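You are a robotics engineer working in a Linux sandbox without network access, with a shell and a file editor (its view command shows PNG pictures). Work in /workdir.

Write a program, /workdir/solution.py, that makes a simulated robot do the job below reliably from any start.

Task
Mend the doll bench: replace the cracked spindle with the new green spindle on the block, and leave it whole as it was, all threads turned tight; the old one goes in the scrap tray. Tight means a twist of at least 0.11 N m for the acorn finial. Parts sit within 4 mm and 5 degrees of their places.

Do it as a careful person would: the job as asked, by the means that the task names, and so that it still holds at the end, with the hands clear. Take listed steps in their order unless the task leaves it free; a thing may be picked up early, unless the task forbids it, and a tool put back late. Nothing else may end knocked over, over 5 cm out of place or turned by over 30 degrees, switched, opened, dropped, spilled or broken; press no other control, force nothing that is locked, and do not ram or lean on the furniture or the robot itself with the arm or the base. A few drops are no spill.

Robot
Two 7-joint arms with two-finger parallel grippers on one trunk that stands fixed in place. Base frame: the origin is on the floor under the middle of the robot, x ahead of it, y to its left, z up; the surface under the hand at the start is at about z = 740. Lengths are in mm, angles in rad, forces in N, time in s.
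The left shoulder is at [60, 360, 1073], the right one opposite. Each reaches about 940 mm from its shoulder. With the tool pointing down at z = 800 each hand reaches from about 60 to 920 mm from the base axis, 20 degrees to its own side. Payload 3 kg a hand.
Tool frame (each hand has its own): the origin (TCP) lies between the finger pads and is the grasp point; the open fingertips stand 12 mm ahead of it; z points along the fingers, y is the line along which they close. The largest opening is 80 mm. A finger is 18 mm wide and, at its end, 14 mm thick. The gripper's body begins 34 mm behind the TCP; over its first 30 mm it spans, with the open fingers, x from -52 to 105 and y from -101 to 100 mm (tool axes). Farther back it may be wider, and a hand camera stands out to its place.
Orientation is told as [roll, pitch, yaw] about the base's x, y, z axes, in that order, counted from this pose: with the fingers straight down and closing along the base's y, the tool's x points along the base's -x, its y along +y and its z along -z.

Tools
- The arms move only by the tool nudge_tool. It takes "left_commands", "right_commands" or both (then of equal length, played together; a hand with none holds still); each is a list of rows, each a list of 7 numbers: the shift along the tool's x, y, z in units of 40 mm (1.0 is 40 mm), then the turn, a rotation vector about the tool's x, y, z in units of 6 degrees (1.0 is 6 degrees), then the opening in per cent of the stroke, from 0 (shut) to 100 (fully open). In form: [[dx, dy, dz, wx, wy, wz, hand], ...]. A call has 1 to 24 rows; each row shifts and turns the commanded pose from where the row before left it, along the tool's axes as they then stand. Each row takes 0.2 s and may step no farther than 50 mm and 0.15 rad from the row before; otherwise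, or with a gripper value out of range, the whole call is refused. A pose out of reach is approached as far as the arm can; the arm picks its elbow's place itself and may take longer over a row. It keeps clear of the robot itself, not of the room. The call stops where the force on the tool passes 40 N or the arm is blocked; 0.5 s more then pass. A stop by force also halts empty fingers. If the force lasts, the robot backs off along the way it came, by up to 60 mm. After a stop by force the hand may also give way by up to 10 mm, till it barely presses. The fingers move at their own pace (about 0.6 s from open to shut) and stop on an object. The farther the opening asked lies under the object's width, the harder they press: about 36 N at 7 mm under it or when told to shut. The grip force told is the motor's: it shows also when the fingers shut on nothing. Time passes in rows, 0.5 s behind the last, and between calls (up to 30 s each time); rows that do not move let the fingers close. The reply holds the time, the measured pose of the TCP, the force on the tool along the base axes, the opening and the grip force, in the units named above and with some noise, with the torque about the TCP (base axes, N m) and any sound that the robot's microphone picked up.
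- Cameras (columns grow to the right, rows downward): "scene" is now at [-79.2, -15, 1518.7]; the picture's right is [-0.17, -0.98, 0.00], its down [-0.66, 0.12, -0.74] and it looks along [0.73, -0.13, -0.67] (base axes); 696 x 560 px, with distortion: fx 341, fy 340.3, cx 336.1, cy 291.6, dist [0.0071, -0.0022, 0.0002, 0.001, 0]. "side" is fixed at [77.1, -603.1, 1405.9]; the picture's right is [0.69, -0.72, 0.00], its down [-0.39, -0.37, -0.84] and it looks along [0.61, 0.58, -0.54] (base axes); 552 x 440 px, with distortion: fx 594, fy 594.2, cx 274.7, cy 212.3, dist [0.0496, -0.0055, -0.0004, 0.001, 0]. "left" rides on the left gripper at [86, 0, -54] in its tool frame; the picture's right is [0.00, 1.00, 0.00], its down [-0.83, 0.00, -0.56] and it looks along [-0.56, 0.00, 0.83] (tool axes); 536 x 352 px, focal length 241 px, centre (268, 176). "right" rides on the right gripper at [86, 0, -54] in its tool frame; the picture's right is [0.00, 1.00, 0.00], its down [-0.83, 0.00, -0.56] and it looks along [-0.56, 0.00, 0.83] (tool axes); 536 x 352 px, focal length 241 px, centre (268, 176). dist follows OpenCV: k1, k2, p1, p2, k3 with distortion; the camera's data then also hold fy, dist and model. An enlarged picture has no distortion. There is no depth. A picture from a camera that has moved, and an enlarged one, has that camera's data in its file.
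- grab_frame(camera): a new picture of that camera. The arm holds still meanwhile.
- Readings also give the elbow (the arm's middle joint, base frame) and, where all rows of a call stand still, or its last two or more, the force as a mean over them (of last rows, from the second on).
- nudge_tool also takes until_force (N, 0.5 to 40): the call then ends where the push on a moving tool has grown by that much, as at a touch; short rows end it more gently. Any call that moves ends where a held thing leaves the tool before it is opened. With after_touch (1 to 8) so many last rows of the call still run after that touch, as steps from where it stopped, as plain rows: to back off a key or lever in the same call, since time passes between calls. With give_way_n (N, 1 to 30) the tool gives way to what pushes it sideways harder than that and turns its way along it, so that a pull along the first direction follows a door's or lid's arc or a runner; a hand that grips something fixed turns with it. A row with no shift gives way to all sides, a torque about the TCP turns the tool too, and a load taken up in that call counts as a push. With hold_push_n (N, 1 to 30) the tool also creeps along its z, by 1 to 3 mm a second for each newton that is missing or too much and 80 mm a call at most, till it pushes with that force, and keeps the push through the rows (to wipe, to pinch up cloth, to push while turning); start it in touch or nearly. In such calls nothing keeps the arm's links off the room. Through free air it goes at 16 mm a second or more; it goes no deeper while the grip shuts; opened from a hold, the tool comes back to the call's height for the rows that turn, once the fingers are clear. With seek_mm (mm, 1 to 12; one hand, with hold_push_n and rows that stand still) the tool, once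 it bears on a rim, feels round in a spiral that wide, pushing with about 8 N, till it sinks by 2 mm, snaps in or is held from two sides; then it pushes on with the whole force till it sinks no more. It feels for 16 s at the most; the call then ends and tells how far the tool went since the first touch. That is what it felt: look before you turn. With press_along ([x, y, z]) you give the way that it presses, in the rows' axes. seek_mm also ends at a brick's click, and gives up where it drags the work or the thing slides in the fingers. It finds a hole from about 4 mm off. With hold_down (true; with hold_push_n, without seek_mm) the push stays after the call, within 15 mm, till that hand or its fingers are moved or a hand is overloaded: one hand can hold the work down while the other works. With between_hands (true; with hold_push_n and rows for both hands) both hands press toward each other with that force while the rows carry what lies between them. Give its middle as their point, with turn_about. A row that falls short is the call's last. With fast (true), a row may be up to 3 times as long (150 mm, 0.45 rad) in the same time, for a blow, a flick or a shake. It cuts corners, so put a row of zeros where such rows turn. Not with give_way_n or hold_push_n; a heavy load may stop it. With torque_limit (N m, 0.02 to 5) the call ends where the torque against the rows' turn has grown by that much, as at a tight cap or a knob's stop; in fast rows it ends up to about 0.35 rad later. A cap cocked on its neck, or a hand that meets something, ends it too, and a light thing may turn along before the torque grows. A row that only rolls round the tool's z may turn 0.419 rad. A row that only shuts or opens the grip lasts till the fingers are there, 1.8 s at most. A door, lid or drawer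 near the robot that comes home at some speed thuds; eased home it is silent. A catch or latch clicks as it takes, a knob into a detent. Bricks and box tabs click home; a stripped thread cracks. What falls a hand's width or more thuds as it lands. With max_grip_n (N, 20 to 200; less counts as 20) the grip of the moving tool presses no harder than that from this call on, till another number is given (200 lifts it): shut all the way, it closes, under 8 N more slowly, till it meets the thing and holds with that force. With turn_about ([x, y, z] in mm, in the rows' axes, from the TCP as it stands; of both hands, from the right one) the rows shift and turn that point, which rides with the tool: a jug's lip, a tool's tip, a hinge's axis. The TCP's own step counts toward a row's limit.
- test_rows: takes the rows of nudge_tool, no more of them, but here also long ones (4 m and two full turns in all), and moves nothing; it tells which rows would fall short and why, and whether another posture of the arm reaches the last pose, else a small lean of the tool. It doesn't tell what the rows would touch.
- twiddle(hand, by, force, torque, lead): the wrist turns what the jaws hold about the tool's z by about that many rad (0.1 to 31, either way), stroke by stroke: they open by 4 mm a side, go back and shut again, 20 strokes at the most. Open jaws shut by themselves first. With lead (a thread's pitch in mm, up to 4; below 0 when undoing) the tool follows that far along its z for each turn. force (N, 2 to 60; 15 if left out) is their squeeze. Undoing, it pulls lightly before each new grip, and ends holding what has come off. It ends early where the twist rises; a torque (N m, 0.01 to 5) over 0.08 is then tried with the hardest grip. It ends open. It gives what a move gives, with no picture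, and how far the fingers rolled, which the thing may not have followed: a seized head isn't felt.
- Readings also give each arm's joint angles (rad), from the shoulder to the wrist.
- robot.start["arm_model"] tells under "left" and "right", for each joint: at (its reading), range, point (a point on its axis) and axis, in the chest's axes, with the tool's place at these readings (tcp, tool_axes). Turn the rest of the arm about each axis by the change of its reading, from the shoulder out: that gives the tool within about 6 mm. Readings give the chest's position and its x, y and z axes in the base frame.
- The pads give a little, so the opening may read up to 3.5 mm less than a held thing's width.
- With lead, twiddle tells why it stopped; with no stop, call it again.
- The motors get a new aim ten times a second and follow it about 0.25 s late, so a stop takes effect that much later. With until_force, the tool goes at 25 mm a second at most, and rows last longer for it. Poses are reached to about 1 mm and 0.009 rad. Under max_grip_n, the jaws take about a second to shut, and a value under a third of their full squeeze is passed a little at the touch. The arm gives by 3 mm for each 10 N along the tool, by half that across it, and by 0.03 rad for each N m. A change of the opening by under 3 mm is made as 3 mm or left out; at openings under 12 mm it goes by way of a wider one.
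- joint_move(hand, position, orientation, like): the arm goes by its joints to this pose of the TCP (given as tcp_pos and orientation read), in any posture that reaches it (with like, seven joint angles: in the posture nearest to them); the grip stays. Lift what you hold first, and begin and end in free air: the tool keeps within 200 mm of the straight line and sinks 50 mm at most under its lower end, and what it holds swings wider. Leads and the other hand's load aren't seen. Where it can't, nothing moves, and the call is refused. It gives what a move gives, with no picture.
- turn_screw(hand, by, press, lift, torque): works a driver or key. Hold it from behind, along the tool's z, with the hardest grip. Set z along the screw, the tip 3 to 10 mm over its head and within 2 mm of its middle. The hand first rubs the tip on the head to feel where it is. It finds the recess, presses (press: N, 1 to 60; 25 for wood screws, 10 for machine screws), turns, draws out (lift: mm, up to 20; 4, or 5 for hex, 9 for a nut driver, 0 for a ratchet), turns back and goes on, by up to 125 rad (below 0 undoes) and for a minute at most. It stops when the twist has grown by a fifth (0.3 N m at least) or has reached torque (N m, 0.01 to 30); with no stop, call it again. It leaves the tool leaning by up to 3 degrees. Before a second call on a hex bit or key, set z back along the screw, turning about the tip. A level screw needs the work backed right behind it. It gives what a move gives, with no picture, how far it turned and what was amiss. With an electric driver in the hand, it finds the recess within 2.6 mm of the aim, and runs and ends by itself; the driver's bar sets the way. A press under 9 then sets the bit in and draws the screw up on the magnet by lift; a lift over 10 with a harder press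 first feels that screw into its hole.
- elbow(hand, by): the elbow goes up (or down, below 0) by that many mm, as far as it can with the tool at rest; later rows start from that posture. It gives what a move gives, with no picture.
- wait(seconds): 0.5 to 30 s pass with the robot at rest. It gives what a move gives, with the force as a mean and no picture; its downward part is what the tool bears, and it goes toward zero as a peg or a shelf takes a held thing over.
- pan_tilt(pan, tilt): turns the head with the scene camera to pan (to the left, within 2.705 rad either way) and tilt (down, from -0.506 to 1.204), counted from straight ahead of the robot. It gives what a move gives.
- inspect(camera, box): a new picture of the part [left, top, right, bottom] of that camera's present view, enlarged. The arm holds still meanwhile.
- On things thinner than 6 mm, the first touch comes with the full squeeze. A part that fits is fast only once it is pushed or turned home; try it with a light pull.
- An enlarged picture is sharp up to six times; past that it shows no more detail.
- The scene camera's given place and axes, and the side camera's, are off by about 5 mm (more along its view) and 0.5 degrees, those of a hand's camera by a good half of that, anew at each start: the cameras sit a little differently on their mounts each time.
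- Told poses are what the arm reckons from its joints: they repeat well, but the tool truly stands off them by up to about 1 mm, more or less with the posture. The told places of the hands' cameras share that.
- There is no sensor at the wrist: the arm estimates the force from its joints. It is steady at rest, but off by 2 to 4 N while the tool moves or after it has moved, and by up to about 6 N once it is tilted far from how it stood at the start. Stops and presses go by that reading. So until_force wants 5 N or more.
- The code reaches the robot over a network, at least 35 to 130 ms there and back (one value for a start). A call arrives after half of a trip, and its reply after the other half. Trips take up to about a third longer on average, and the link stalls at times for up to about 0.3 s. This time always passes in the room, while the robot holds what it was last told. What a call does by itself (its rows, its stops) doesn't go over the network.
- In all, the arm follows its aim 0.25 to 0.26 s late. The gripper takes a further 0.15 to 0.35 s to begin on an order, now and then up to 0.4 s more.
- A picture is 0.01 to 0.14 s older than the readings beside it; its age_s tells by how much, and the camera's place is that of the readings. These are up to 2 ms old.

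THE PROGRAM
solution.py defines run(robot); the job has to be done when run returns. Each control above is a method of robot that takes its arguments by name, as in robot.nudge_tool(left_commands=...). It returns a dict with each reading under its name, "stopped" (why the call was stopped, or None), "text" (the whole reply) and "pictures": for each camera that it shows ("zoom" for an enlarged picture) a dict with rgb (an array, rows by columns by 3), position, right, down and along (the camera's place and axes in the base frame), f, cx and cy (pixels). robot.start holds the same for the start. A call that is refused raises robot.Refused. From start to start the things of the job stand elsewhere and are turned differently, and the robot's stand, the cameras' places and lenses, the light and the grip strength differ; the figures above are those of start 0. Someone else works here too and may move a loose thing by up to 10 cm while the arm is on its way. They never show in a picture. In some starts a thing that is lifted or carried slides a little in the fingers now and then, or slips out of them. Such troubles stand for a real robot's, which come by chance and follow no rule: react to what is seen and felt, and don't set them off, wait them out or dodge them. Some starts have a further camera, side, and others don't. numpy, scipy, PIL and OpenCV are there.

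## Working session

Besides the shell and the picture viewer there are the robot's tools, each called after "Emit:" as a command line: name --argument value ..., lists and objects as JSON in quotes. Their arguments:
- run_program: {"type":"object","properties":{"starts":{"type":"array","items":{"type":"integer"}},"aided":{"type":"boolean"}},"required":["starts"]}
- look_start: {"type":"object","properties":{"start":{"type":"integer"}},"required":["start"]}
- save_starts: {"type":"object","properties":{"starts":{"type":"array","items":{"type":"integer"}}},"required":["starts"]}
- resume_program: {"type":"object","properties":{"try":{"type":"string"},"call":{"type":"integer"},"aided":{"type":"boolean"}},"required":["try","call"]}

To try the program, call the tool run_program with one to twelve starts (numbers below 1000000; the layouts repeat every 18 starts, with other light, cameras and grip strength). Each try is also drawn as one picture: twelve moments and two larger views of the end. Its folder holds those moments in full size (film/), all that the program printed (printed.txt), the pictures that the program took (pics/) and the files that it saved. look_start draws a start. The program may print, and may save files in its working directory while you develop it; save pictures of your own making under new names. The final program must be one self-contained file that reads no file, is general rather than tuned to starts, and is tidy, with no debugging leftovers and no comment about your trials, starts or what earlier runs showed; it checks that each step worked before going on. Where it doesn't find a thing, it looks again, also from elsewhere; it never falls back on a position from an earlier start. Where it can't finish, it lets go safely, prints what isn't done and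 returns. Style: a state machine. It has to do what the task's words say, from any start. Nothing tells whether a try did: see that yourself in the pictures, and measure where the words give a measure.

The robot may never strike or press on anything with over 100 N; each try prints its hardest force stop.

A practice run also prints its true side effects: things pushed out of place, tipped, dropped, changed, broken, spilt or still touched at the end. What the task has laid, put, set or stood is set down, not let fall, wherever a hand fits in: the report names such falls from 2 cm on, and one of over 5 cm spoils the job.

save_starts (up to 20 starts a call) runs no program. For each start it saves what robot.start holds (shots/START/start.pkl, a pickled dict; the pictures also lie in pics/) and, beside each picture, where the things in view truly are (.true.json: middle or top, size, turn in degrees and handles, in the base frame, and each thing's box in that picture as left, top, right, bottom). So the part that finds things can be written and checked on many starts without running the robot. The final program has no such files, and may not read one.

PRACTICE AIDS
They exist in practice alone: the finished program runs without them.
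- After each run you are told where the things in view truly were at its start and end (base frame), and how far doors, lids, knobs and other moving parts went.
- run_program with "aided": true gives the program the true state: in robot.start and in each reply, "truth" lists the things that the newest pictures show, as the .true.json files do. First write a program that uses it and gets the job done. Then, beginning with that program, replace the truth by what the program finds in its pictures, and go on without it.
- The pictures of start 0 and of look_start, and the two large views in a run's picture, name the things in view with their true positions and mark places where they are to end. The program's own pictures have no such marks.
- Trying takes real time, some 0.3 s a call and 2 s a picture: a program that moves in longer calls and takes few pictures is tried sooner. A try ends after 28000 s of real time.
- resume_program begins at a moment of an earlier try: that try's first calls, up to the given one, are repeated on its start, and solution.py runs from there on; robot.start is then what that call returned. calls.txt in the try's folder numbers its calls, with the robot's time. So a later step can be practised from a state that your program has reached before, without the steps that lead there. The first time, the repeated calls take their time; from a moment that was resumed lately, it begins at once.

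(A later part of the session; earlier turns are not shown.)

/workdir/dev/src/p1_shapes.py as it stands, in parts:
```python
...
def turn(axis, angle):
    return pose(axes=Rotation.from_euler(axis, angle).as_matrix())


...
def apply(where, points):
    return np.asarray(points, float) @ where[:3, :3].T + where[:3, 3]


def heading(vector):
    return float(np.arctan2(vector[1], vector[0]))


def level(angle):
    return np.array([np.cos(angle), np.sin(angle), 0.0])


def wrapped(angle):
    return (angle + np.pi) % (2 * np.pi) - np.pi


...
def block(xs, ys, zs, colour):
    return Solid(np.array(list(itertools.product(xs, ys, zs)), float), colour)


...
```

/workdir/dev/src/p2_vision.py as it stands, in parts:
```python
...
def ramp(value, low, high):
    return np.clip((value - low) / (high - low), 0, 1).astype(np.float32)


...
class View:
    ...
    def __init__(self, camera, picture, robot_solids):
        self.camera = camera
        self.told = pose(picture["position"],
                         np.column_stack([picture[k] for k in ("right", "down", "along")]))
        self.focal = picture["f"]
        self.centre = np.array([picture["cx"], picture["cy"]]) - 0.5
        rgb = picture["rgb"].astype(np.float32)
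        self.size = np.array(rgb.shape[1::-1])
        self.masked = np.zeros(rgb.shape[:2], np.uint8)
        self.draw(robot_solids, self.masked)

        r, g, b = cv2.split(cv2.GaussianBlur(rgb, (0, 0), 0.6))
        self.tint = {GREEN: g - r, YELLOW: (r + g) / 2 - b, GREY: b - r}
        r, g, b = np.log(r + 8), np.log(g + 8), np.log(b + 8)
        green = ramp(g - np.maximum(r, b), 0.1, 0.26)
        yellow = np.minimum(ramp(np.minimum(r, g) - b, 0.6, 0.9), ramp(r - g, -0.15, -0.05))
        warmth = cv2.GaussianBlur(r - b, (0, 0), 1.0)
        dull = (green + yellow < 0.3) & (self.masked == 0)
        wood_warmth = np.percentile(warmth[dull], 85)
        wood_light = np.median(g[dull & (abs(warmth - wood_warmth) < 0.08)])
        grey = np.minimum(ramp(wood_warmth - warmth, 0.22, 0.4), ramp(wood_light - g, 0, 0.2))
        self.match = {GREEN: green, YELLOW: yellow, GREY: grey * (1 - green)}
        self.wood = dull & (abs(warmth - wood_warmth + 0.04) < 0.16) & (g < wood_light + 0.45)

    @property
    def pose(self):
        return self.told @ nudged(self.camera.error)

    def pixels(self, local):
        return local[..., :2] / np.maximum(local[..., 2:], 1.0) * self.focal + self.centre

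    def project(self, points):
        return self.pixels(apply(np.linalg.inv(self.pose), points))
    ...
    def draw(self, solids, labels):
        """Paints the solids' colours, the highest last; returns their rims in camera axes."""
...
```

View /tmp/m1.png

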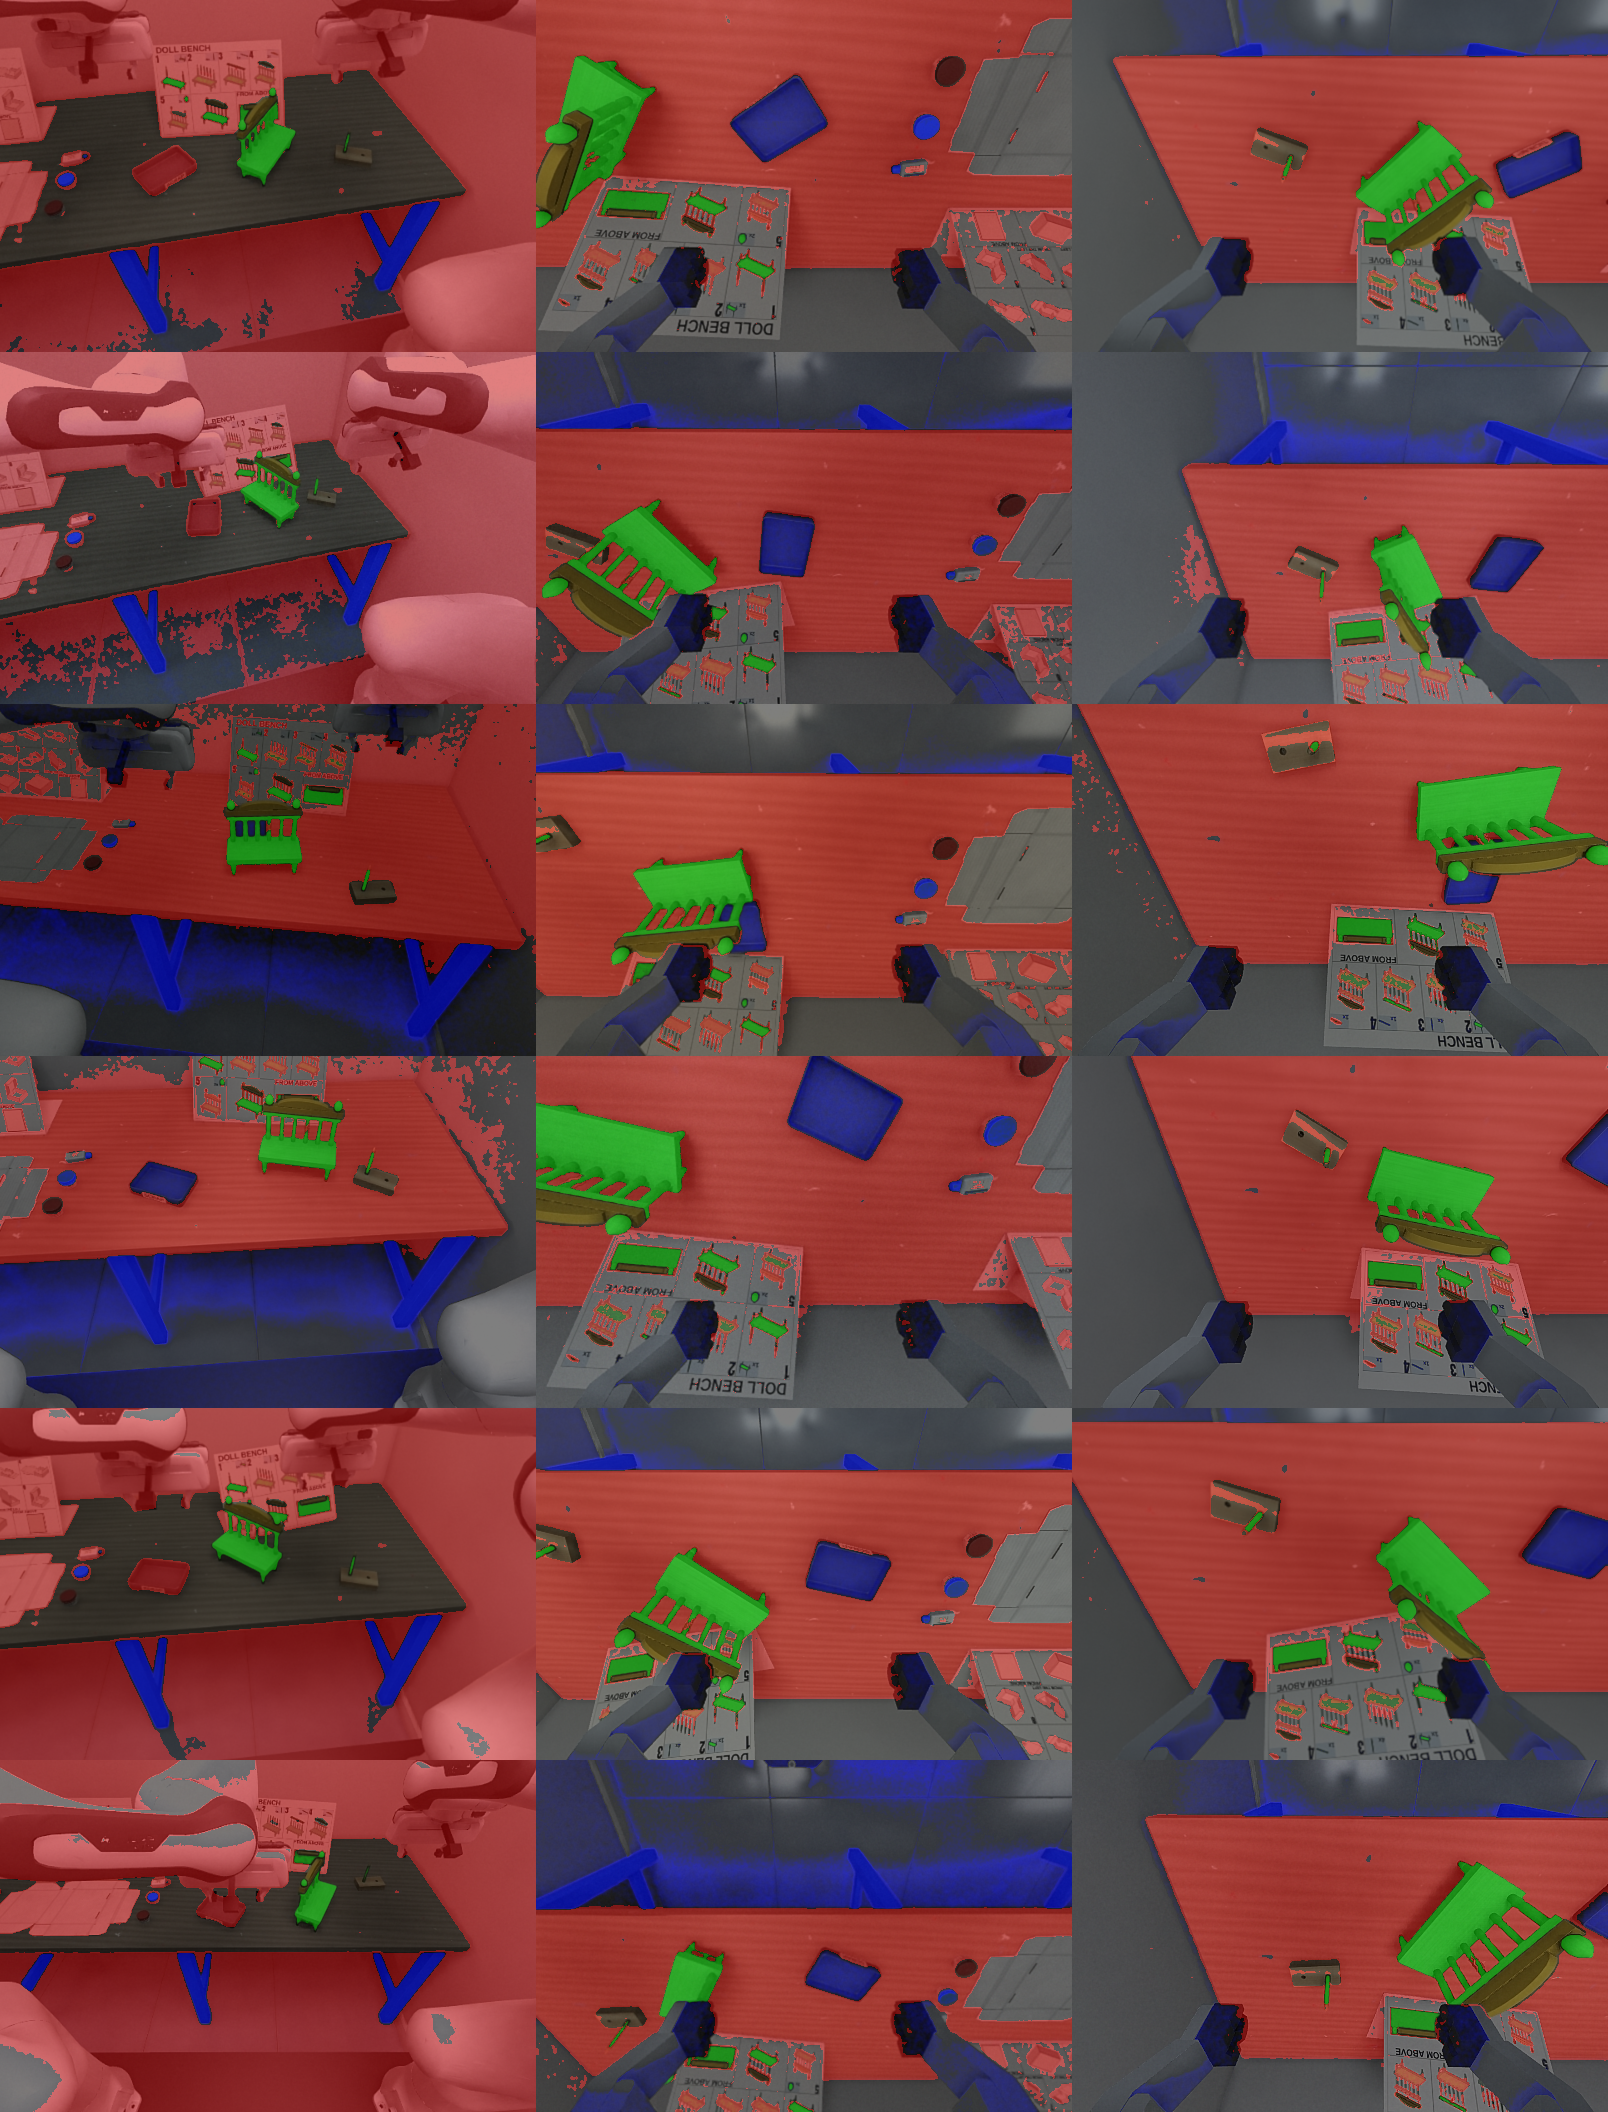

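```bash
cd /workdir/dev/src; python3 - <<'E'
s=open('p2_vision.py').read()
a=s.index("        warmth = cv2.GaussianBlur"); b=s.index("    @property")
s=s[:a]+'''        warmth = cv2.GaussianBlur(r - b, (0, 0), 1.0)
        dull = (green + yellow < 0.3) & (self.masked == 0)
        table = np.zeros_like(self.masked)
        self.draw([block((480, 900), (-550, 450), (TABLE_Z - 1, TABLE_Z), PLAIN)], table)
        table = dull & (table > 0) if np.sum(dull & (table > 0)) > 500 else self.masked < 255
        warmth -= np.percentile(warmth[table], 70, method="nearest")
        light = g - np.median(g[table & (abs(warmth) < 0.06)])
        grey = ramp(-warmth, 0.1, 0.26) * ramp(-light, -0.25, -0.05) * (1 - green)
        self.match = {GREEN: green, YELLOW: yellow, GREY: grey}
        self.wood = dull & (abs(warmth) < 0.11) & (light < 0.4)

'''+s[b:]
open('p2_vision.py','w').write(s)
E
cat > p3_arms.py <<'E'


# ---------------------------------------------------------------------------------- arms

HAND_BALLS = np.array(      # x, y, z and radius, in the tool frame
    [(0, y, z, 23) for y in np.linspace(-81, 81, 7) for z in (-55, -90)]
    + [(-35, 0, -64, 23), (88, 0, -65, 22), (58, 0, -85, 15), (35, 0, -100, 15),
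       (0, 0, -135, 52), (0, 0, -165, 70), (0, 0, -215, 52), (0, 0, -265, 52)], float)
CAMERA_IN_HAND = pose((86, 0, -54), np.array([[0, -0.827, -0.562], [1, 0, 0], [0, -0.562, 0.827]]))
BALL_CORNERS = np.array([c for c in itertools.product((-1, 0, 1), repeat=3) if any(c)], float)
BALL_CORNERS *= 1.15 / np.linalg.norm(BALL_CORNERS, axis=1, keepdims=True)


def tool_pose(place, yaw, tilt=0.0):
    """Fingers down; at yaw 0 the camera looks along x. A tilt lifts the camera's side."""
    return pose(place) @ turn("z", yaw) @ turn("y", np.pi + tilt)


def yaw_of(tool):
    return heading(tool[:3, 1]) - np.pi / 2


def tilt_of(tool):
    return float(np.arctan2(-tool[:3, 2] @ level(yaw_of(tool)), -tool[2, 2]))


def raised(where, height):
    return pose(UP * height) @ where


def at_height(where, z):
    return raised(where, z - where[2, 3])


def finger_balls(width):
    return np.array([(0, side * (width / 2 + y), z, radius) for side in (-1, 1)
                     for y, z, radius in ((7, 4, 8), (10, -10, 10), (15, -24, 12))])


class Arm:
    """One arm's kinematics, and balls that stand for its body."""

    def __init__(self, model, chest):
        self.at, self.limits = np.array(model["at"]), np.array(model["range"])
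        self.points = apply(chest, model["point"])
        self.axes = np.array(model["axis"]) @ chest[:3, :3].T
        self.axes /= np.linalg.norm(self.axes, axis=1, keepdims=True)
        self.tool = chest @ pose(model["tcp"], np.array(model["tool_axes"]).T)
        self.shoulder = self.points[0]
        self.sign = np.sign(self.axes[0, 2])

    def middle_yaw(self, place):
        """The yaw of a hand over this place whose last joint is in the middle of its range."""
        return heading(place - self.shoulder) - self.sign * self.limits[6].mean()

    def unwound_yaw(self, tool):
        middle = self.middle_yaw(tool[:3, 3])
        return middle + wrapped(yaw_of(tool) - middle)

    def chain(self, joints):
        """For each row of joint angles: the joints' points and axes, and the tool's pose."""
        moved = np.tile(np.eye(4), (len(joints), 1, 1))
        points, axes = np.zeros((2, len(joints), 7, 3))
        for i, (point, axis) in enumerate(zip(self.points, self.axes)):
            points[:, i] = moved[:, :3, :3] @ point + moved[:, :3, 3]
            axes[:, i] = moved[:, :3, :3] @ axis
            step = np.tile(np.eye(4), (len(joints), 1, 1))
            step[:, :3, :3] = Rotation.from_rotvec(np.outer(joints[:, i] - self.at[i], axis)).as_matrix()
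            step[:, :3, 3] = point - step[:, :3, :3] @ point
            moved = moved @ step
        return points, axes, moved @ self.tool

    def solve(self, goals):
        """Elbow-up joint angles for the goals, and how far these stay from their limits."""
        joints = np.tile([0, 0.3, 0, 1.8, 0, 0.8, 0], (len(goals), 1))
        joints[:, 0] = [self.sign * heading(goal[:3, 3] - self.shoulder) for goal in goals]
        joints[:, 6] = [joints[i, 0] - self.sign * yaw_of(goal) for i, goal in enumerate(goals)]
        for _ in range(14):
            points, axes, tools = self.chain(joints)
            turning = Rotation.from_matrix(goals[:, :3, :3] @ tools[:, :3, :3].transpose(0, 2, 1))
            error = np.hstack([(goals - tools)[:, :3, 3] / 400, turning.as_rotvec()])
            rates = np.concatenate([np.cross(axes, tools[:, None, :3, 3] - points) / 400, axes], 2)
            rates[:, 2] = 0
            step = np.linalg.solve(rates @ rates.transpose(0, 2, 1) + 1e-3 * np.eye(7),
                                   rates @ error[..., None])[..., 0]
            joints += step * np.minimum(1, 0.5 / (abs(step).max(1, keepdims=True) + 1e-9))
        middle = self.limits[6].mean()
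        joints[:, 6] = middle + wrapped(joints[:, 6] - middle)
        slack = np.minimum(joints - self.limits[:, 0], self.limits[:, 1] - joints)
        slack[:, 3] = np.minimum(slack[:, 3], joints[:, 3] - 0.6)
        return joints, np.where(np.linalg.norm(error, axis=1) < 0.005, slack.min(1), -1.0)

    def balls(self, joints, tools, extra):
        """Middles and radii of the forearm's and hand's balls, and of extra ones on the tool."""
        points, axes, _ = self.chain(joints)
        elbow, wrist, across = points[:, 3], points[:, 5], axes[:, 5]
        forearm = [(0, 0, 58), (0, 78, 58), (0, -78, 58), (0.25, 70, 50), (0.25, -70, 50),
                   (0.5, 0, 80), (0.75, 0, 75), (1, 0, 90)]
        middles = [wrist + share * (elbow - wrist) + aside * across for share, aside, _ in forearm]
        hand = np.vstack([HAND_BALLS, extra])
        on_tool = hand[:, :3] @ tools[:, :3, :3].transpose(0, 2, 1) + tools[:, None, :3, 3]
        return (np.concatenate([np.stack(middles, 1), on_tool], 1),
                np.concatenate([[radius for *_, radius in forearm], hand[:, 3]]))

    def between(self, start, goal, step, angle_step):
        """Poses after the start up to the goal, turning the way the last joint allows."""
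        yaws = self.unwound_yaw(start), self.unwound_yaw(goal)
        tilts = tilt_of(start), tilt_of(goal)
        turning = np.hypot(yaws[1] - yaws[0], tilts[1] - tilts[0])
        count = int(max(np.linalg.norm((goal - start)[:3, 3]) / step, turning / angle_step)) + 1
        ends = [np.array([*end[:3, 3], yaw, tilt]) for end, yaw, tilt in zip((start, goal), yaws, tilts)]
        return [tool_pose(row[:3], *row[3:]) for row in np.linspace(*ends, count + 1)[1:-1]] + [goal]
E
cd /workdir; python3 dev/t1.py | cut -c1-170; cat > dev/t3.py <<'E'
exec(open('/workdir/dev/vt.py').read())
st=pickle.load(open(f'shots/0/start.pkl','rb'))
chest=pose(st['chest position'],np.array(st['chest axes']).T)
L=Arm(st['arm_model']['left'],chest); R=Arm(st['arm_model']['right'],chest)
print(tool_pose((0,0,0),0.3,0.2)[:3,:3], yaw_of(tool_pose((0,0,0),0.3,0.2)),tilt_of(tool_pose((0,0,0),0.3,0.2)))
for tilt in(-60,-52):
  for y in (70,-50,-150,-250):
    print('tilt',tilt,'y',y,'psi:',*['%5d'%p for p in range(-160,-19,10)])
    for x in (560,620,680,740,800):
        goals=[]
        for psi in range(-160,-19,10):
            B=pose((x,y,740))@turn('z',psi*DEG)
            goals.append(tool_pose(apply(B,(17,-28,90.5)),psi*DEG+np.pi/2,tilt*DEG))
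        q,s=L.solve(np.array(goals))
        print('            x',x,'  ',*['%5.2f'%v for v in s])
E
python3 dev/t3.py
```

```text
0 bench 0.62 0.88 [ 0.8  -0.93 -0.18] | sp 0.82 84 [ 0.12 -1.88] | tray 0.79 [  1.44   0.71 180.24] t 2.1 0.3 0.9
1 bench 0.85 0.95 [-1.83 -0.47  0.16] | sp 0.67 121 [ 0.95 -2.29] | tray 0.61 [ 735.04 -113.8    89.22] t 1.6 0.3 0.5
2 bench 0.80 0.94 [1.3  0.77 0.5 ] | sp 0.91 117 [ 1.89 -2.92] | tray 0.73 [0.32 3.01 0.27] t 1.4 0.3 0.5
3 bench 0.85 0.91 [-1.57 -0.8  -0.45] | sp 0.92 105 [-2.36 -0.39] | tray 0.78 [-0.47  0.93 -0.31] t 1.6 0.3 1.1
4 bench 0.91 0.94 [ 1.87 -0.59 -0.34] | sp 0.83 142 [ 1.54 -1.38] | tray 0.83 [   1.22    1.98 -179.43] t 1.8 0.3 0.5
5 bench 0.71 0.95 [ 0.88 -0.19  0.33] | sp 0.80 140 [ 1.61 -0.54] | tray 0.70 [ 811.06 -185.15  -82.52] t 1.4 0.3 1.0
6 bench 0.89 0.91 [ 1.62  1.92 -0.3 ] | sp 0.75 140 [2.55 0.57] | tray 0.57 [659.95 -18.18  89.02] t 1.4 0.3 1.1
7 bench 0.59 0.92 [ 1.63 -0.29  0.08] | sp 0.95 19 [ 84.33 207.84] | tray 0.84 [738.35 -27.5   -8.73] t 2.0 0.3 1.5
8 bench 0.74 0.87 [ 3.82 -0.33  0.77] | sp 0.74 129 [ 4.45 -2.72] | tray 0.69 [712.17 143.81  58.9 ] t 2.1 0.3 1.5
9 bench 0.65 0.91 [2.   0.09 0.08] | sp 0.84 81 [ 4.5  -4.23] | tray 0.81 [ 2.31  2.31 -0.18] t 2.5 0.3 0.5
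10 bench 0.65 0.94 [-0.88  2.01 -0.06] | sp 0.93 124 [-2.14  0.22] | tray 0.84 [-1.25  3.78 -0.06] t 1.8 0.3 0.5
11 bench 0.79 0.94 [-0.55 -0.85  0.21] | sp 0.69 139 [ 2.26 -2.52] | tray 0.57 [ 660.31  134.02 -116.13] t 1.4 0.3 1.6
12 bench 0.90 0.96 [ 0.9  -1.8  -0.31] | sp 0.94 149 [ 0.82 -3.88] | tray 0.82 [ 2.43  0.81 -0.16] t 1.7 0.3 1.5
13 bench 0.71 0.97 [-2.07 -2.84 -0.45] | sp 0.91 113 [-3.79 -3.71] | tray 0.65 [852.06 126.43   4.29] t 2.4 0.3 1.5
14 bench 0.74 0.97 [-0.29  0.61 -0.36] | sp 0.89 83 [ 1.6  -1.86] | tray 0.80 [ -1.63   2.   180.38] t 2.5 0.3 0.8
15 bench 0.72 0.93 [ 3.38 -0.34 -0.53] | sp 0.89 128 [ 4.15 -2.2 ] | tray 0.72 [5.23 2.42 0.08] t 1.4 0.3 1.5
16 bench 0.76 0.79 [ 7.41 -0.37  0.45] | sp 0.87 141 [4.53 1.25] | tray 0.90 [598.45  28.7  -29.44] t 2.0 0.3 1.1
17 bench 0.65 0.81 [-4.95  8.51  0.35] | sp 0.42 89 [ 14.2 -28.1] | tray 0.55 [   1.06   -1.64 -180.04] t 2.1 0.3 0.5
[[-0.94 -0.3  -0.19]
 [-0.29  0.96 -0.06]
 [ 0.2   0.   -0.98]] 0.30000000000000004 0.20000000000000007
tilt -60 y 70 psi:  -160  -150  -140  -130  -120  -110  -100   -90   -80   -70   -60   -50   -40   -30   -20
            x 560     0.69  0.55 -0.51 -0.55 -0.55 -0.52  0.24  0.14  0.06 -0.01 -0.06 -0.09 -0.12 -0.13 -0.12
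            x 620     0.87  0.66  0.38 -0.42 -0.43 -0.42 -0.38  0.09 -0.01 -0.08 -0.14 -0.18 -0.20 -0.22 -0.22
            x 680     1.03  0.78  0.50 -0.30 -0.31 -0.30 -0.28  0.02 -0.09 -0.17 -0.23 -0.28 -0.25 -0.23 -0.21
            x 740     0.98  0.90  0.64 -0.18 -0.19 -0.18 -0.16 -0.08 -0.20 -0.28 -0.21 -0.17 -0.13 -0.09 -0.16
            x 800     0.84  0.88  0.80  0.51 -0.05 -0.05 -0.03 -0.21 -0.22 -0.14 -0.07 -0.02  0.05 -1.00 -1.00
tilt -60 y -50 psi:  -160  -150  -140  -130  -120  -110  -100   -90   -80   -70   -60   -50   -40   -30   -20
            x 560     0.62  0.33 -0.39 -0.40 -0.38  0.16  0.04 -0.05 -0.12 -0.18 -0.21 -0.24 -0.25 -0.26 -0.26
            x 620     0.76  0.48 -0.28 -0.29 -0.28 -0.25 -0.02 -0.12 -0.20 -0.26 -0.26 -0.23 -0.21 -0.18 -1.00
            x 680     0.90  0.63 -0.17 -0.18 -0.17 -0.15 -0.09 -0.21 -0.26 -0.20 -0.16 -0.12 -0.07 -1.00 -1.00
            x 740     0.88  0.81  0.52 -0.05 -0.05 -0.04 -0.21 -0.23 -0.14 -0.08 -0.02  0.04 -1.00 -1.00 -1.00
            x 800     0.71  0.74  0.71  0.09  0.09  0.11 -0.16 -0.05  0.03  0.10  0.17 -1.00 -1.00 -1.00 -1.00
tilt -60 y -150 psi:  -160  -150  -140  -130  -120  -110  -100   -90   -80   -70   -60   -50   -40   -30   -20
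            x 560     0.52 -0.24 -0.24 -0.23 -0.21 -0.05 -0.16 -0.24 -0.26 -0.22 -0.18 -0.15 -0.11 -1.00 -1.00
            x 620     0.69 -0.14 -0.14 -0.14 -0.12 -0.11 -0.24 -0.24 -0.17 -0.12 -0.08 -0.02 -1.00 -1.00 -1.00
            x 680     0.87  0.60 -0.03 -0.03 -0.02 -0.21 -0.21 -0.12 -0.06 -0.00  0.06 -1.00 -1.00 -1.00 -1.00
            x 740     0.72  0.70  0.10  0.10  0.11 -0.17 -0.05  0.03  0.10  0.18 -1.00 -1.00 -1.00 -1.00 -1.00
            x 800     0.40  0.41  0.34  0.28  0.31  0.21  0.25  0.20 -1.00 -1.00 -1.00 -1.00 -1.00 -1.00 -1.00
tilt -60 y -250 psi:  -160  -150  -140  -130  -120  -110  -100   -90   -80   -70   -60   -50   -40   -30   -20
            x 560     0.52 -0.07 -0.06 -0.05 -0.18 -0.25 -0.16 -0.10 -0.04  0.01 -1.00 -1.00 -1.00 -1.00 -1.00
            x 620     0.74  0.04  0.04  0.05 -0.28 -0.14 -0.05  0.01  0.08 -0.02 -1.00 -1.00 -1.00 -1.00 -1.00
            x 680     0.60  0.17  0.16  0.18 -0.07  0.04  0.11  0.18 -0.08 -1.00 -1.00 -1.00 -1.00 -1.00 -1.00
            x 740     0.30  0.26 -1.00  0.27 -1.00  0.16  0.03 -1.00 -1.00 -1.00 -1.00 -1.00 -1.00 -1.00 -1.00
            x 800    -1.00 -1.00 -1.00 -1.00 -1.00 -1.00 -1.00 -1.00 -1.00 -1.00 -1.00 -1.00 -1.00 -1.00 -1.00
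tilt -52 y 70 psi:  -160  -150  -140  -130  -120  -110  -100   -90   -80   -70   -60   -50   -40   -30   -20
            x 560     0.72  0.62 -0.32 -0.35 -0.35 -0.32  0.13  0.02 -0.06 -0.11 -0.15 -0.17 -0.18 -0.17 -0.15
            x 620     0.89  0.76  0.47 -0.23 -0.24 -0.22  0.08 -0.05 -0.14 -0.20 -0.24 -0.26 -0.27 -0.26 -0.25
            x 680     1.07  0.91  0.64 -0.11 -0.12 -0.11 -0.09 -0.15 -0.25 -0.25 -0.21 -0.19 -0.18 -0.19 -0.20
            x 740     1.00  1.02  0.83  0.00  0.00  0.01  0.02 -0.26 -0.17 -0.12 -0.08 -0.07 -0.06 -0.05 -0.01
            x 800     0.86  0.88  0.89  0.80  0.13  0.14  0.15 -0.06  0.01  0.05  0.07  0.09  0.11 -1.00 -1.00
tilt -52 y -50 psi:  -160  -150  -140  -130  -120  -110  -100   -90   -80   -70   -60   -50   -40   -30   -20
            x 560     0.73  0.44 -0.20 -0.20 -0.18  0.02 -0.11 -0.19 -0.25 -0.28 -0.26 -0.26 -0.27 -0.27 -0.25
            x 620     0.90  0.63 -0.10 -0.10 -0.09 -0.04 -0.19 -0.28 -0.22 -0.19 -0.17 -0.16 -0.17 -0.17 -0.16
            x 680     1.01  0.83  0.01  0.01  0.02  0.03 -0.24 -0.16 -0.10 -0.07 -0.06 -0.05 -0.04 -0.00 -1.00
            x 740     0.89  0.89  0.81  0.13  0.13  0.14 -0.06  0.01  0.04  0.07  0.08  0.11 -1.00 -1.00 -1.00
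            x 800     0.70  0.73  0.71  0.28  0.27 -1.00  0.22  0.23  0.24  0.26  0.17 -1.00 -1.00 -1.00 -1.00
tilt -52 y -150 psi:  -160  -150  -140  -130  -120  -110  -100   -90   -80   -70   -60   -50   -40   -30   -20
            x 560     0.69 -0.05 -0.05 -0.05 -0.03 -0.24 -0.23 -0.17 -0.14 -0.12 -0.12 -0.12 -0.11 -1.00 -1.00
            x 620     0.90  0.61  0.04  0.05  0.06 -0.21 -0.12 -0.07 -0.04 -0.02 -0.01  0.01 -1.00 -1.00 -1.00
            x 680     0.87  0.84  0.15  0.15  0.17 -0.04  0.03  0.07  0.09  0.11  0.14 -1.00 -1.00 -1.00 -1.00
            x 740     0.71  0.70 -1.00  0.28  0.32  0.24  0.25  0.26  0.27  0.19 -1.00 -1.00 -1.00 -1.00 -1.00
            x 800     0.39  0.42  0.41 -1.00 -1.00  0.35  0.30  0.18 -1.00 -1.00 -1.00 -1.00 -1.00 -1.00 -1.00
tilt -52 y -250 psi:  -160  -150  -140  -130  -120  -110  -100   -90   -80   -70   -60   -50   -40   -30   -20
            x 560     0.79  0.12  0.12  0.13 -0.09 -0.02  0.02  0.05  0.07  0.09 -0.11 -1.00 -1.00 -1.00 -1.00
            x 620     0.79  0.22  0.22  0.23  0.09  0.14  0.16  0.18  0.20  0.03 -1.00 -1.00 -1.00 -1.00 -1.00
            x 680     0.60  0.56  0.36 -1.00  0.41  0.37  0.36  0.31 -0.16 -1.00 -1.00 -1.00 -1.00 -1.00 -1.00
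            x 740     0.30  0.31 -1.00  0.34  0.24  0.17 -0.03 -1.00 -1.00 -1.00 -1.00 -1.00 -1.00 -1.00 -1.00
            x 800    -1.00 -1.00 -1.00 -1.00 -1.00 -1.00 -1.00 -1.00 -1.00 -1.00 -1.00 -1.00 -1.00 -1.00 -1.00
```

```bash
cd /workdir; cat > dev/t3.py <<'E'
exec(open('/workdir/dev/vt.py').read())
st=pickle.load(open(f'shots/0/start.pkl','rb'))
chest=pose(st['chest position'],np.array(st['chest axes']).T)
L=Arm(st['arm_model']['left'],chest); R=Arm(st['arm_model']['right'],chest)
def solve(self,goals,joints,it=30):
    joints=joints.copy()
    for _ in range(it):
        points, axes, tools = self.chain(joints)
        turning = Rotation.from_matrix(goals[:, :3, :3] @ tools[:, :3, :3].transpose(0, 2, 1))
        error = np.hstack([(goals - tools)[:, :3, 3] / 400, turning.as_rotvec()])
        rates = np.concatenate([np.cross(axes, tools[:, None, :3, 3] - points) / 400, axes], 2)
        rates[:, 2] = 0
        step = np.linalg.solve(rates @ rates.transpose(0, 2, 1) + 1e-3 * np.eye(7), rates @ error[..., None])[..., 0]
        joints += step * np.minimum(1, 0.5 / (abs(step).max(1, keepdims=True) + 1e-9))
    middle = self.limits.mean(1)
    joints = middle + wrapped(joints - middle)
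    slack = np.minimum(joints - self.limits[:, 0], self.limits[:, 1] - joints)
    slack[:, 3] = np.minimum(slack[:, 3], joints[:, 3] - 0.6)
    return joints, np.where(np.linalg.norm(error, axis=1) < 0.005, slack.min(1), -1.0)
for tilt in(-60,):
  for y in (70,-50,-150,-250):
    print('tilt',tilt,'y',y,'psi:',*['%10d'%p for p in range(-150,-19,15)])
    for x in (560,620,680,740,800):
        row=[]
        for psi in range(-150,-19,15):
            B=pose((x,y,740))@turn('z',psi*DEG)
            g=tool_pose(apply(B,(17,-28,90.5)),psi*DEG+np.pi/2,tilt*DEG)
            az=L.sign*heading(g[:3,3]-L.shoulder)
            seeds=np.array([[az-j3*0.7,0.6,j3,1.8,j5,0.6,j7] for j3 in np.arange(-1.5,1.6,0.3) for j5 in(-2,-1,0,1,2) for j7 in(-2,0.5)])
            q,s=solve(L,np.repeat(g[None],len(seeds),0),seeds)
            p,_,_=L.chain(q); ez=p[:,3,2]
            s=np.where(ez>1150,s,-1)
            i=np.argmax(np.minimum(s,0.45)-0.05*abs(q[:,2]))
            row.append('%4.2f/%4.1f/%4.1f'%(s[i],q[i,2],q[i,4]))
        print('  x',x,'  ',*row)
E
python3 dev/t3.py; grep -h '^\[' runs/01*/log.txt | head
```

```text
tilt -60 y 70 psi:       -150       -135       -120       -105        -90        -75        -60        -45        -30
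  x 560    0.55/ 0.0/ 2.3 0.12/ 0.0/ 2.7 -0.13/ 0.9/-3.0 0.22/ 0.0/-2.6 0.52/-0.9/-2.2 0.11/-0.9/-1.6 -0.06/ 0.0/-1.5 -0.06/ 0.6/-1.5 -0.01/ 0.9/-1.6
  x 620    0.66/ 0.0/ 2.2 0.23/ 0.0/ 2.6 -0.09/-0.9/ 3.0 0.16/ 0.0/-2.7 0.57/-0.9/-2.3 0.06/-0.6/ 1.8 -0.14/ 0.0/-1.5 -0.01/-0.9/-0.5 0.05/-0.9/-0.2
  x 680    0.78/ 0.0/ 2.1 0.35/ 0.0/ 2.5 0.02/-0.9/ 2.8 0.13/ 0.0/-2.7 0.51/-0.9/-2.4 -0.06/-0.6/-1.7 -0.09/-0.9/-0.8 0.10/-0.9/-0.4 -0.05/-0.6/-0.6
  x 740    0.90/ 0.0/ 2.0 0.49/ 0.0/ 2.4 0.12/-0.9/ 2.7 0.11/ 0.0/-2.8 0.51/-0.9/-2.4 -0.07/ 0.9/-2.3 0.09/-0.9/-0.6 0.01/-0.6/-0.7 -1.00/ 0.0/-1.1
  x 800    0.88/ 0.0/ 1.8 0.66/ 0.0/ 2.2 0.23/-0.6/ 2.6 0.14/ 0.0/-2.7 0.10/-0.6/-2.1 -0.06/ 0.6/-2.1 0.05/-0.6/-0.9 -1.00/ 0.0/-1.2 -1.00/ 0.0/-1.0
tilt -60 y -50 psi:       -150       -135       -120       -105        -90        -75        -60        -45        -30
  x 560    0.33/ 0.0/ 2.5 -0.01/-0.9/ 2.9 0.11/ 0.3/-2.8 0.42/-0.9/-2.4 0.10/-0.9/-1.7 -0.15/ 0.0/-1.6 -0.00/-0.9/-0.5 0.07/-0.9/-0.3 -0.10/-0.6/-0.4
  x 620    0.48/ 0.0/ 2.4 0.10/-0.9/ 2.8 0.05/ 0.3/-2.8 0.43/-0.6/-2.4 0.05/-0.9/-1.6 -0.13/-0.9/-0.9 0.09/-0.9/-0.5 -0.04/-0.6/-0.6 -1.00/ 0.0/-0.9
  x 680    0.63/ 0.0/ 2.2 0.21/-0.6/ 2.7 0.02/ 0.3/-2.8 0.42/-0.6/-2.4 -0.05/ 0.9/-2.3 0.02/-0.9/-0.8 -0.01/-0.6/-0.8 -1.00/ 0.0/-1.1 -1.00/ 0.0/-1.0
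  x 740    0.81/ 0.0/ 2.1 0.36/-0.3/ 2.5 0.00/ 0.3/-2.9 0.43/-0.6/-2.4 0.07/ 0.9/-2.3 -0.02/-0.6/-1.1 -0.02/ 0.0/-1.3 -1.00/ 0.0/-1.1 -1.00/ 0.0/-1.0
  x 800    0.74/ 0.0/ 1.8 0.62/ 0.0/ 2.2 -0.26/ 0.0/-3.1 -0.08/ 0.3/-2.3 0.01/ 0.3/-2.0 -1.00/ 0.0/-1.5 -1.00/ 0.0/-1.2 -1.00/ 0.0/-1.0 -1.00/ 0.0/-1.0
tilt -60 y -150 psi:       -150       -135       -120       -105        -90        -75        -60        -45        -30
  x 560    0.23/-0.3/ 2.6 -0.04/-0.9/ 2.9 0.31/-0.3/-2.6 0.24/-0.9/-1.9 -0.14/ 0.9/-2.2 0.10/-0.9/-0.5 -0.01/-0.6/-0.7 -1.00/ 0.0/-1.0 -1.00/ 0.0/-0.9
  x 620    0.39/ 0.0/ 2.5 0.09/-0.9/ 2.8 0.24/-0.3/-2.6 0.21/-0.9/-1.9 -0.04/ 0.9/-2.2 -0.02/-0.6/-0.9 -0.02/-0.3/-0.9 -1.00/ 0.0/-1.0 -1.00/ 0.0/-0.9
  x 680    0.60/ 0.0/ 2.3 0.19/-0.6/ 2.7 0.19/-0.3/-2.7 0.11/ 0.9/-2.4 -0.03/ 0.6/-2.0 0.01/-0.3/-1.2 -1.00/ 0.0/-1.2 -1.00/ 0.0/-1.0 -1.00/ 0.0/-0.9
  x 740    0.70/ 0.0/ 2.0 0.39/-0.3/ 2.5 -0.13/ 0.0/-2.5 -0.01/ 0.3/-2.1 -1.00/ 0.0/-1.6 -1.00/ 0.0/-1.3 -1.00/ 0.0/-1.1 -1.00/ 0.0/-1.0 -1.00/ 0.0/-0.9
  x 800    -1.00/ 0.0/ 1.7 -1.00/ 0.0/ 1.9 -1.00/ 0.0/-1.8 -1.00/ 0.0/-1.7 -1.00/ 0.0/-1.4 -1.00/ 0.0/-1.1 -1.00/ 0.0/-1.0 -1.00/ 0.0/-1.1 -1.00/ 0.0/-0.9
tilt -60 y -250 psi:       -150       -135       -120       -105        -90        -75        -60        -45        -30
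  x 560    0.24/-0.6/ 2.6 0.14/ 0.9/-2.6 0.18/-0.6/-2.1 0.04/ 0.9/-2.3 0.02/-0.6/-1.0 -1.00/ 0.0/-1.2 -1.00/ 0.0/-1.1 -1.00/ 0.0/-1.0 -1.00/ 0.0/-0.8
  x 620    0.41/ 0.0/ 2.5 0.04/ 0.0/ 0.2 0.08/-0.6/-2.1 0.03/ 0.6/-2.1 0.01/ 0.0/-1.5 -1.00/ 0.0/-1.2 -1.00/ 0.0/-1.0 -1.00/ 0.0/-1.0 -1.00/ 0.0/-0.8
  x 680    -1.00/ 0.0/ 2.1 -1.00/ 0.0/-2.9 -1.00/ 0.0/-2.0 -1.00/ 0.0/-1.7 -1.00/ 0.0/-1.4 -1.00/ 0.0/-1.1 -1.00/ 0.0/-1.0 -1.00/ 0.0/-1.0 -1.00/ 0.0/-0.8
  x 740    -1.00/ 0.0/ 1.7 -1.00/ 0.0/ 1.4 -1.00/ 0.0/-1.6 -1.00/ 0.0/-1.4 -1.00/ 0.0/-1.1 -1.00/ 0.0/-1.0 -1.00/ 0.0/-1.1 -1.00/ 0.0/-1.0 -1.00/ 0.0/-0.8
  x 800    -1.00/ 0.0/ 1.3 -1.00/ 0.0/ 0.1 -1.00/ 0.0/-1.1 -1.00/ 0.0/-1.0 -1.00/ 0.0/-1.0 -1.00/ 0.0/-1.2 -1.00/ 0.0/-1.1 -1.00/ 0.0/-1.0 -1.00/ 0.0/-0.8
[-1.18, -1.55, 1.925, 1.864, 2.794, 0.501, -1.358]
[-0.136, -0.756, -0.262, 2.395, -0.178, 1.487, -0.318]
```

```bash
cd /workdir; python3 - <<'E'
s=open('dev/t3.py').read()
s=s[:s.index('for tilt in')]+'''
for tilt in(-60,):
  for y in (70,-50,-120,-190,-250):
    print('tilt',tilt,'y',y,'az:',*['%18d'%p for p in range(-110,-39,10)])
    for x in (540,600,660,720,780):
        row=[]
        for az in range(-110,-39,10):
            B=pose((x,y,740))@turn('z',(az-90)*DEG)
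            g=tool_pose(apply(B,(0,-28,90.5)),az*DEG,tilt*DEG)
            a=L.sign*heading(g[:3,3]-L.shoulder)
            q,s=solve(L,g[None],np.array([[a,0.4,0,1.6,1.5,0.8,-1.5]]))
            q=q[0]
            row.append('%5.2f %3.1f %3.1f %4.1f|'%(s[0],q[4],q[5],q[6]))
        print('  x',x,'  ',*row)
'''
exec(s)
E
```

```text
tilt -60 y 70 az:               -110               -100                -90                -80                -70                -60                -50                -40
  x 540     1.01 1.2 1.2 -2.6|  0.90 1.4 1.1 -2.6|  0.81 1.6 1.0 -2.6|  0.73 1.8 0.9 -2.7|  0.68 2.0 0.8 -2.8|  0.56 2.3 0.8 -2.8|  0.28 2.6 0.7 -2.9| -0.02 2.9 0.7 -3.0|
  x 600     1.02 1.1 1.2 -2.5|  1.08 1.3 1.1 -2.5|  1.00 1.5 1.0 -2.5|  0.91 1.7 0.9 -2.6|  0.85 1.9 0.8 -2.7|  0.67 2.2 0.7 -2.7|  0.39 2.5 0.7 -2.8|  0.09 2.8 0.6 -3.0|
  x 660     0.87 1.1 1.3 -2.4|  0.95 1.2 1.2 -2.4|  1.02 1.4 1.0 -2.4|  1.08 1.6 0.9 -2.5|  1.03 1.8 0.8 -2.5|  0.78 2.1 0.7 -2.6|  0.50 2.4 0.6 -2.7|  0.20 2.7 0.6 -2.9|
  x 720     0.61 1.0 1.4 -2.3|  0.80 1.2 1.2 -2.3|  0.88 1.3 1.1 -2.3|  0.95 1.5 0.9 -2.4|  1.00 1.7 0.8 -2.4|  0.90 2.0 0.7 -2.5|  0.64 2.2 0.6 -2.6|  0.33 2.5 0.5 -2.7|
  x 780    -1.00 1.0 1.6 -2.0|  0.42 1.1 1.3 -2.1|  0.66 1.3 1.1 -2.2|  0.79 1.4 1.0 -2.2|  0.86 1.6 0.8 -2.3|  0.90 1.8 0.7 -2.3|  0.79 2.1 0.5 -2.4|  0.49 2.4 0.4 -2.6|
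tilt -60 y -50 az:               -110               -100                -90                -80                -70                -60                -50                -40
  x 540     1.06 1.3 1.1 -2.5|  1.04 1.5 1.0 -2.5|  0.96 1.7 0.9 -2.6|  0.88 2.0 0.8 -2.6|  0.62 2.2 0.7 -2.7|  0.33 2.5 0.6 -2.8|  0.03 2.8 0.6 -3.0| -0.26 -3.1 0.6 -3.1|
  x 600     0.94 1.3 1.1 -2.4|  1.00 1.4 1.0 -2.4|  1.06 1.6 0.9 -2.5|  1.01 1.9 0.8 -2.5|  0.76 2.1 0.7 -2.6|  0.48 2.4 0.6 -2.7|  0.16 2.7 0.5 -2.9| -0.18 3.0 0.5 -3.1|
  x 660     0.78 1.2 1.2 -2.3|  0.87 1.3 1.1 -2.3|  0.94 1.5 0.9 -2.3|  0.99 1.7 0.8 -2.4|  0.90 2.0 0.7 -2.5|  0.63 2.2 0.6 -2.6|  0.32 2.5 0.5 -2.7| -0.05 2.9 0.4 -3.0|
  x 720     0.41 1.1 1.3 -2.1|  0.66 1.2 1.1 -2.2|  0.79 1.4 1.0 -2.2|  0.85 1.6 0.8 -2.3|  0.90 1.8 0.7 -2.3|  0.80 2.1 0.5 -2.4|  0.50 2.4 0.4 -2.6|  0.12 2.7 0.3 -2.8|
  x 780    -1.00 1.0 1.5 -1.8|  0.14 1.1 1.2 -2.0|  0.47 1.3 1.0 -2.0|  0.64 1.5 0.8 -2.1|  0.74 1.7 0.7 -2.2|  0.77 1.9 0.5 -2.2|  0.73 2.1 0.4 -2.3|  0.38 2.5 0.2 -2.6|
tilt -60 y -120 az:               -110               -100                -90                -80                -70                -60                -50                -40
  x 540     0.99 1.4 1.0 -2.4|  1.05 1.6 0.9 -2.4|  1.06 1.8 0.8 -2.5|  0.81 2.0 0.7 -2.6|  0.54 2.3 0.6 -2.7|  0.24 2.6 0.5 -2.8| -0.10 3.0 0.5 -3.0| -0.10 -3.0 0.5 -3.2|
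  x 600     0.86 1.3 1.1 -2.3|  0.93 1.5 1.0 -2.3|  0.98 1.7 0.8 -2.4|  0.96 1.9 0.7 -2.5|  0.70 2.2 0.6 -2.6|  0.40 2.5 0.5 -2.7|  0.05 2.8 0.4 -2.9| -0.21 -3.1 0.4 -3.2|
  x 660     0.65 1.2 1.2 -2.2|  0.79 1.4 1.0 -2.2|  0.86 1.6 0.9 -2.3|  0.91 1.8 0.7 -2.3|  0.86 2.0 0.6 -2.4|  0.58 2.3 0.5 -2.5|  0.23 2.6 0.4 -2.8| -0.21 3.1 0.3 -3.1|
  x 720     0.13 1.1 1.3 -2.0|  0.48 1.3 1.1 -2.1|  0.67 1.4 0.9 -2.1|  0.77 1.6 0.7 -2.2|  0.80 1.8 0.6 -2.2|  0.79 2.1 0.4 -2.3|  0.47 2.4 0.3 -2.5| -0.01 2.9 0.2 -2.9|
  x 780    -1.00 1.1 1.3 -2.0| -1.00 1.1 1.2 -1.8|  0.23 1.3 1.0 -1.9|  0.45 1.4 0.8 -2.0|  0.56 1.6 0.6 -2.0|  0.59 1.8 0.4 -2.1|  0.55 2.1 0.3 -2.2|  0.42 2.4 0.1 -2.4|
tilt -60 y -190 az:               -110               -100                -90                -80                -70                -60                -50                -40
  x 540     0.90 1.4 1.0 -2.3|  0.95 1.6 0.9 -2.4|  1.00 1.8 0.7 -2.4|  0.78 2.1 0.6 -2.5|  0.50 2.4 0.5 -2.6|  0.16 2.7 0.4 -2.8| -0.23 3.1 0.4 -3.1|  0.08 -2.8 0.4 -3.4|
  x 600     0.76 1.3 1.1 -2.2|  0.83 1.5 0.9 -2.2|  0.89 1.7 0.8 -2.3|  0.92 1.9 0.6 -2.4|  0.68 2.2 0.5 -2.5|  0.36 2.5 0.4 -2.7| -0.06 2.9 0.3 -3.0| -0.01 -2.9 0.3 -3.3|
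  x 660     0.41 1.2 1.1 -2.1|  0.63 1.4 1.0 -2.1|  0.75 1.5 0.8 -2.2|  0.80 1.7 0.6 -2.2|  0.82 2.0 0.5 -2.3|  0.59 2.3 0.3 -2.5|  0.18 2.7 0.2 -2.7| -0.11 -3.0 0.2 -3.3|
  x 720    -1.00 1.1 1.3 -1.8|  0.16 1.2 1.1 -1.9|  0.44 1.4 0.8 -2.0|  0.57 1.6 0.7 -2.0|  0.62 1.8 0.5 -2.1|  0.61 2.0 0.3 -2.2|  0.52 2.3 0.2 -2.4| -0.24 3.1 -0.0 -3.1|
  x 780    -1.00 1.1 1.2 -1.9| -1.00 1.2 1.1 -1.9| -1.00 1.2 1.0 -1.7|  0.08 1.3 0.7 -1.7|  0.26 1.5 0.5 -1.8|  0.30 1.6 0.3 -1.8|  0.24 1.7 0.1 -1.8|  0.12 1.6 -0.1 -1.6|
tilt -60 y -250 az:               -110               -100                -90                -80                -70                -60                -50                -40
  x 540     0.79 1.4 1.0 -2.2|  0.86 1.6 0.8 -2.3|  0.90 1.8 0.7 -2.3|  0.80 2.1 0.5 -2.4|  0.50 2.4 0.4 -2.6|  0.12 2.7 0.3 -2.8| -0.19 -3.1 0.3 -3.2|  0.09 -2.6 0.3 -3.6|
  x 600     0.55 1.3 1.0 -2.1|  0.71 1.5 0.9 -2.1|  0.78 1.7 0.7 -2.2|  0.81 1.9 0.5 -2.3|  0.72 2.1 0.4 -2.4|  0.37 2.5 0.3 -2.6| -0.17 3.0 0.2 -3.0|  0.07 -2.6 0.2 -3.6|
  x 660    -0.05 1.2 1.2 -1.8|  0.38 1.3 0.9 -2.0|  0.55 1.5 0.7 -2.0|  0.63 1.7 0.6 -2.1|  0.64 1.9 0.4 -2.2|  0.59 2.2 0.2 -2.3|  0.23 2.6 0.1 -2.6| -0.04 -2.6 0.1 -3.7|
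  x 720    -1.00 1.2 1.1 -1.9| -1.00 1.2 1.0 -1.7|  0.05 1.3 0.8 -1.8|  0.29 1.4 0.6 -1.8|  0.36 1.6 0.4 -1.9|  0.34 1.8 0.2 -1.9|  0.22 1.9 0.0 -1.9|  0.12 1.6 -0.2 -1.5|
  x 780    -1.00 1.1 1.2 -1.9| -1.00 1.2 1.0 -1.8| -1.00 1.3 0.8 -1.8| -1.00 1.3 0.6 -1.7| -1.00 1.0 0.6 -1.3| -1.00 1.2 0.3 -1.3| -1.00 0.9 0.1 -1.0| -1.00 -0.0 0.1  0.0|
```

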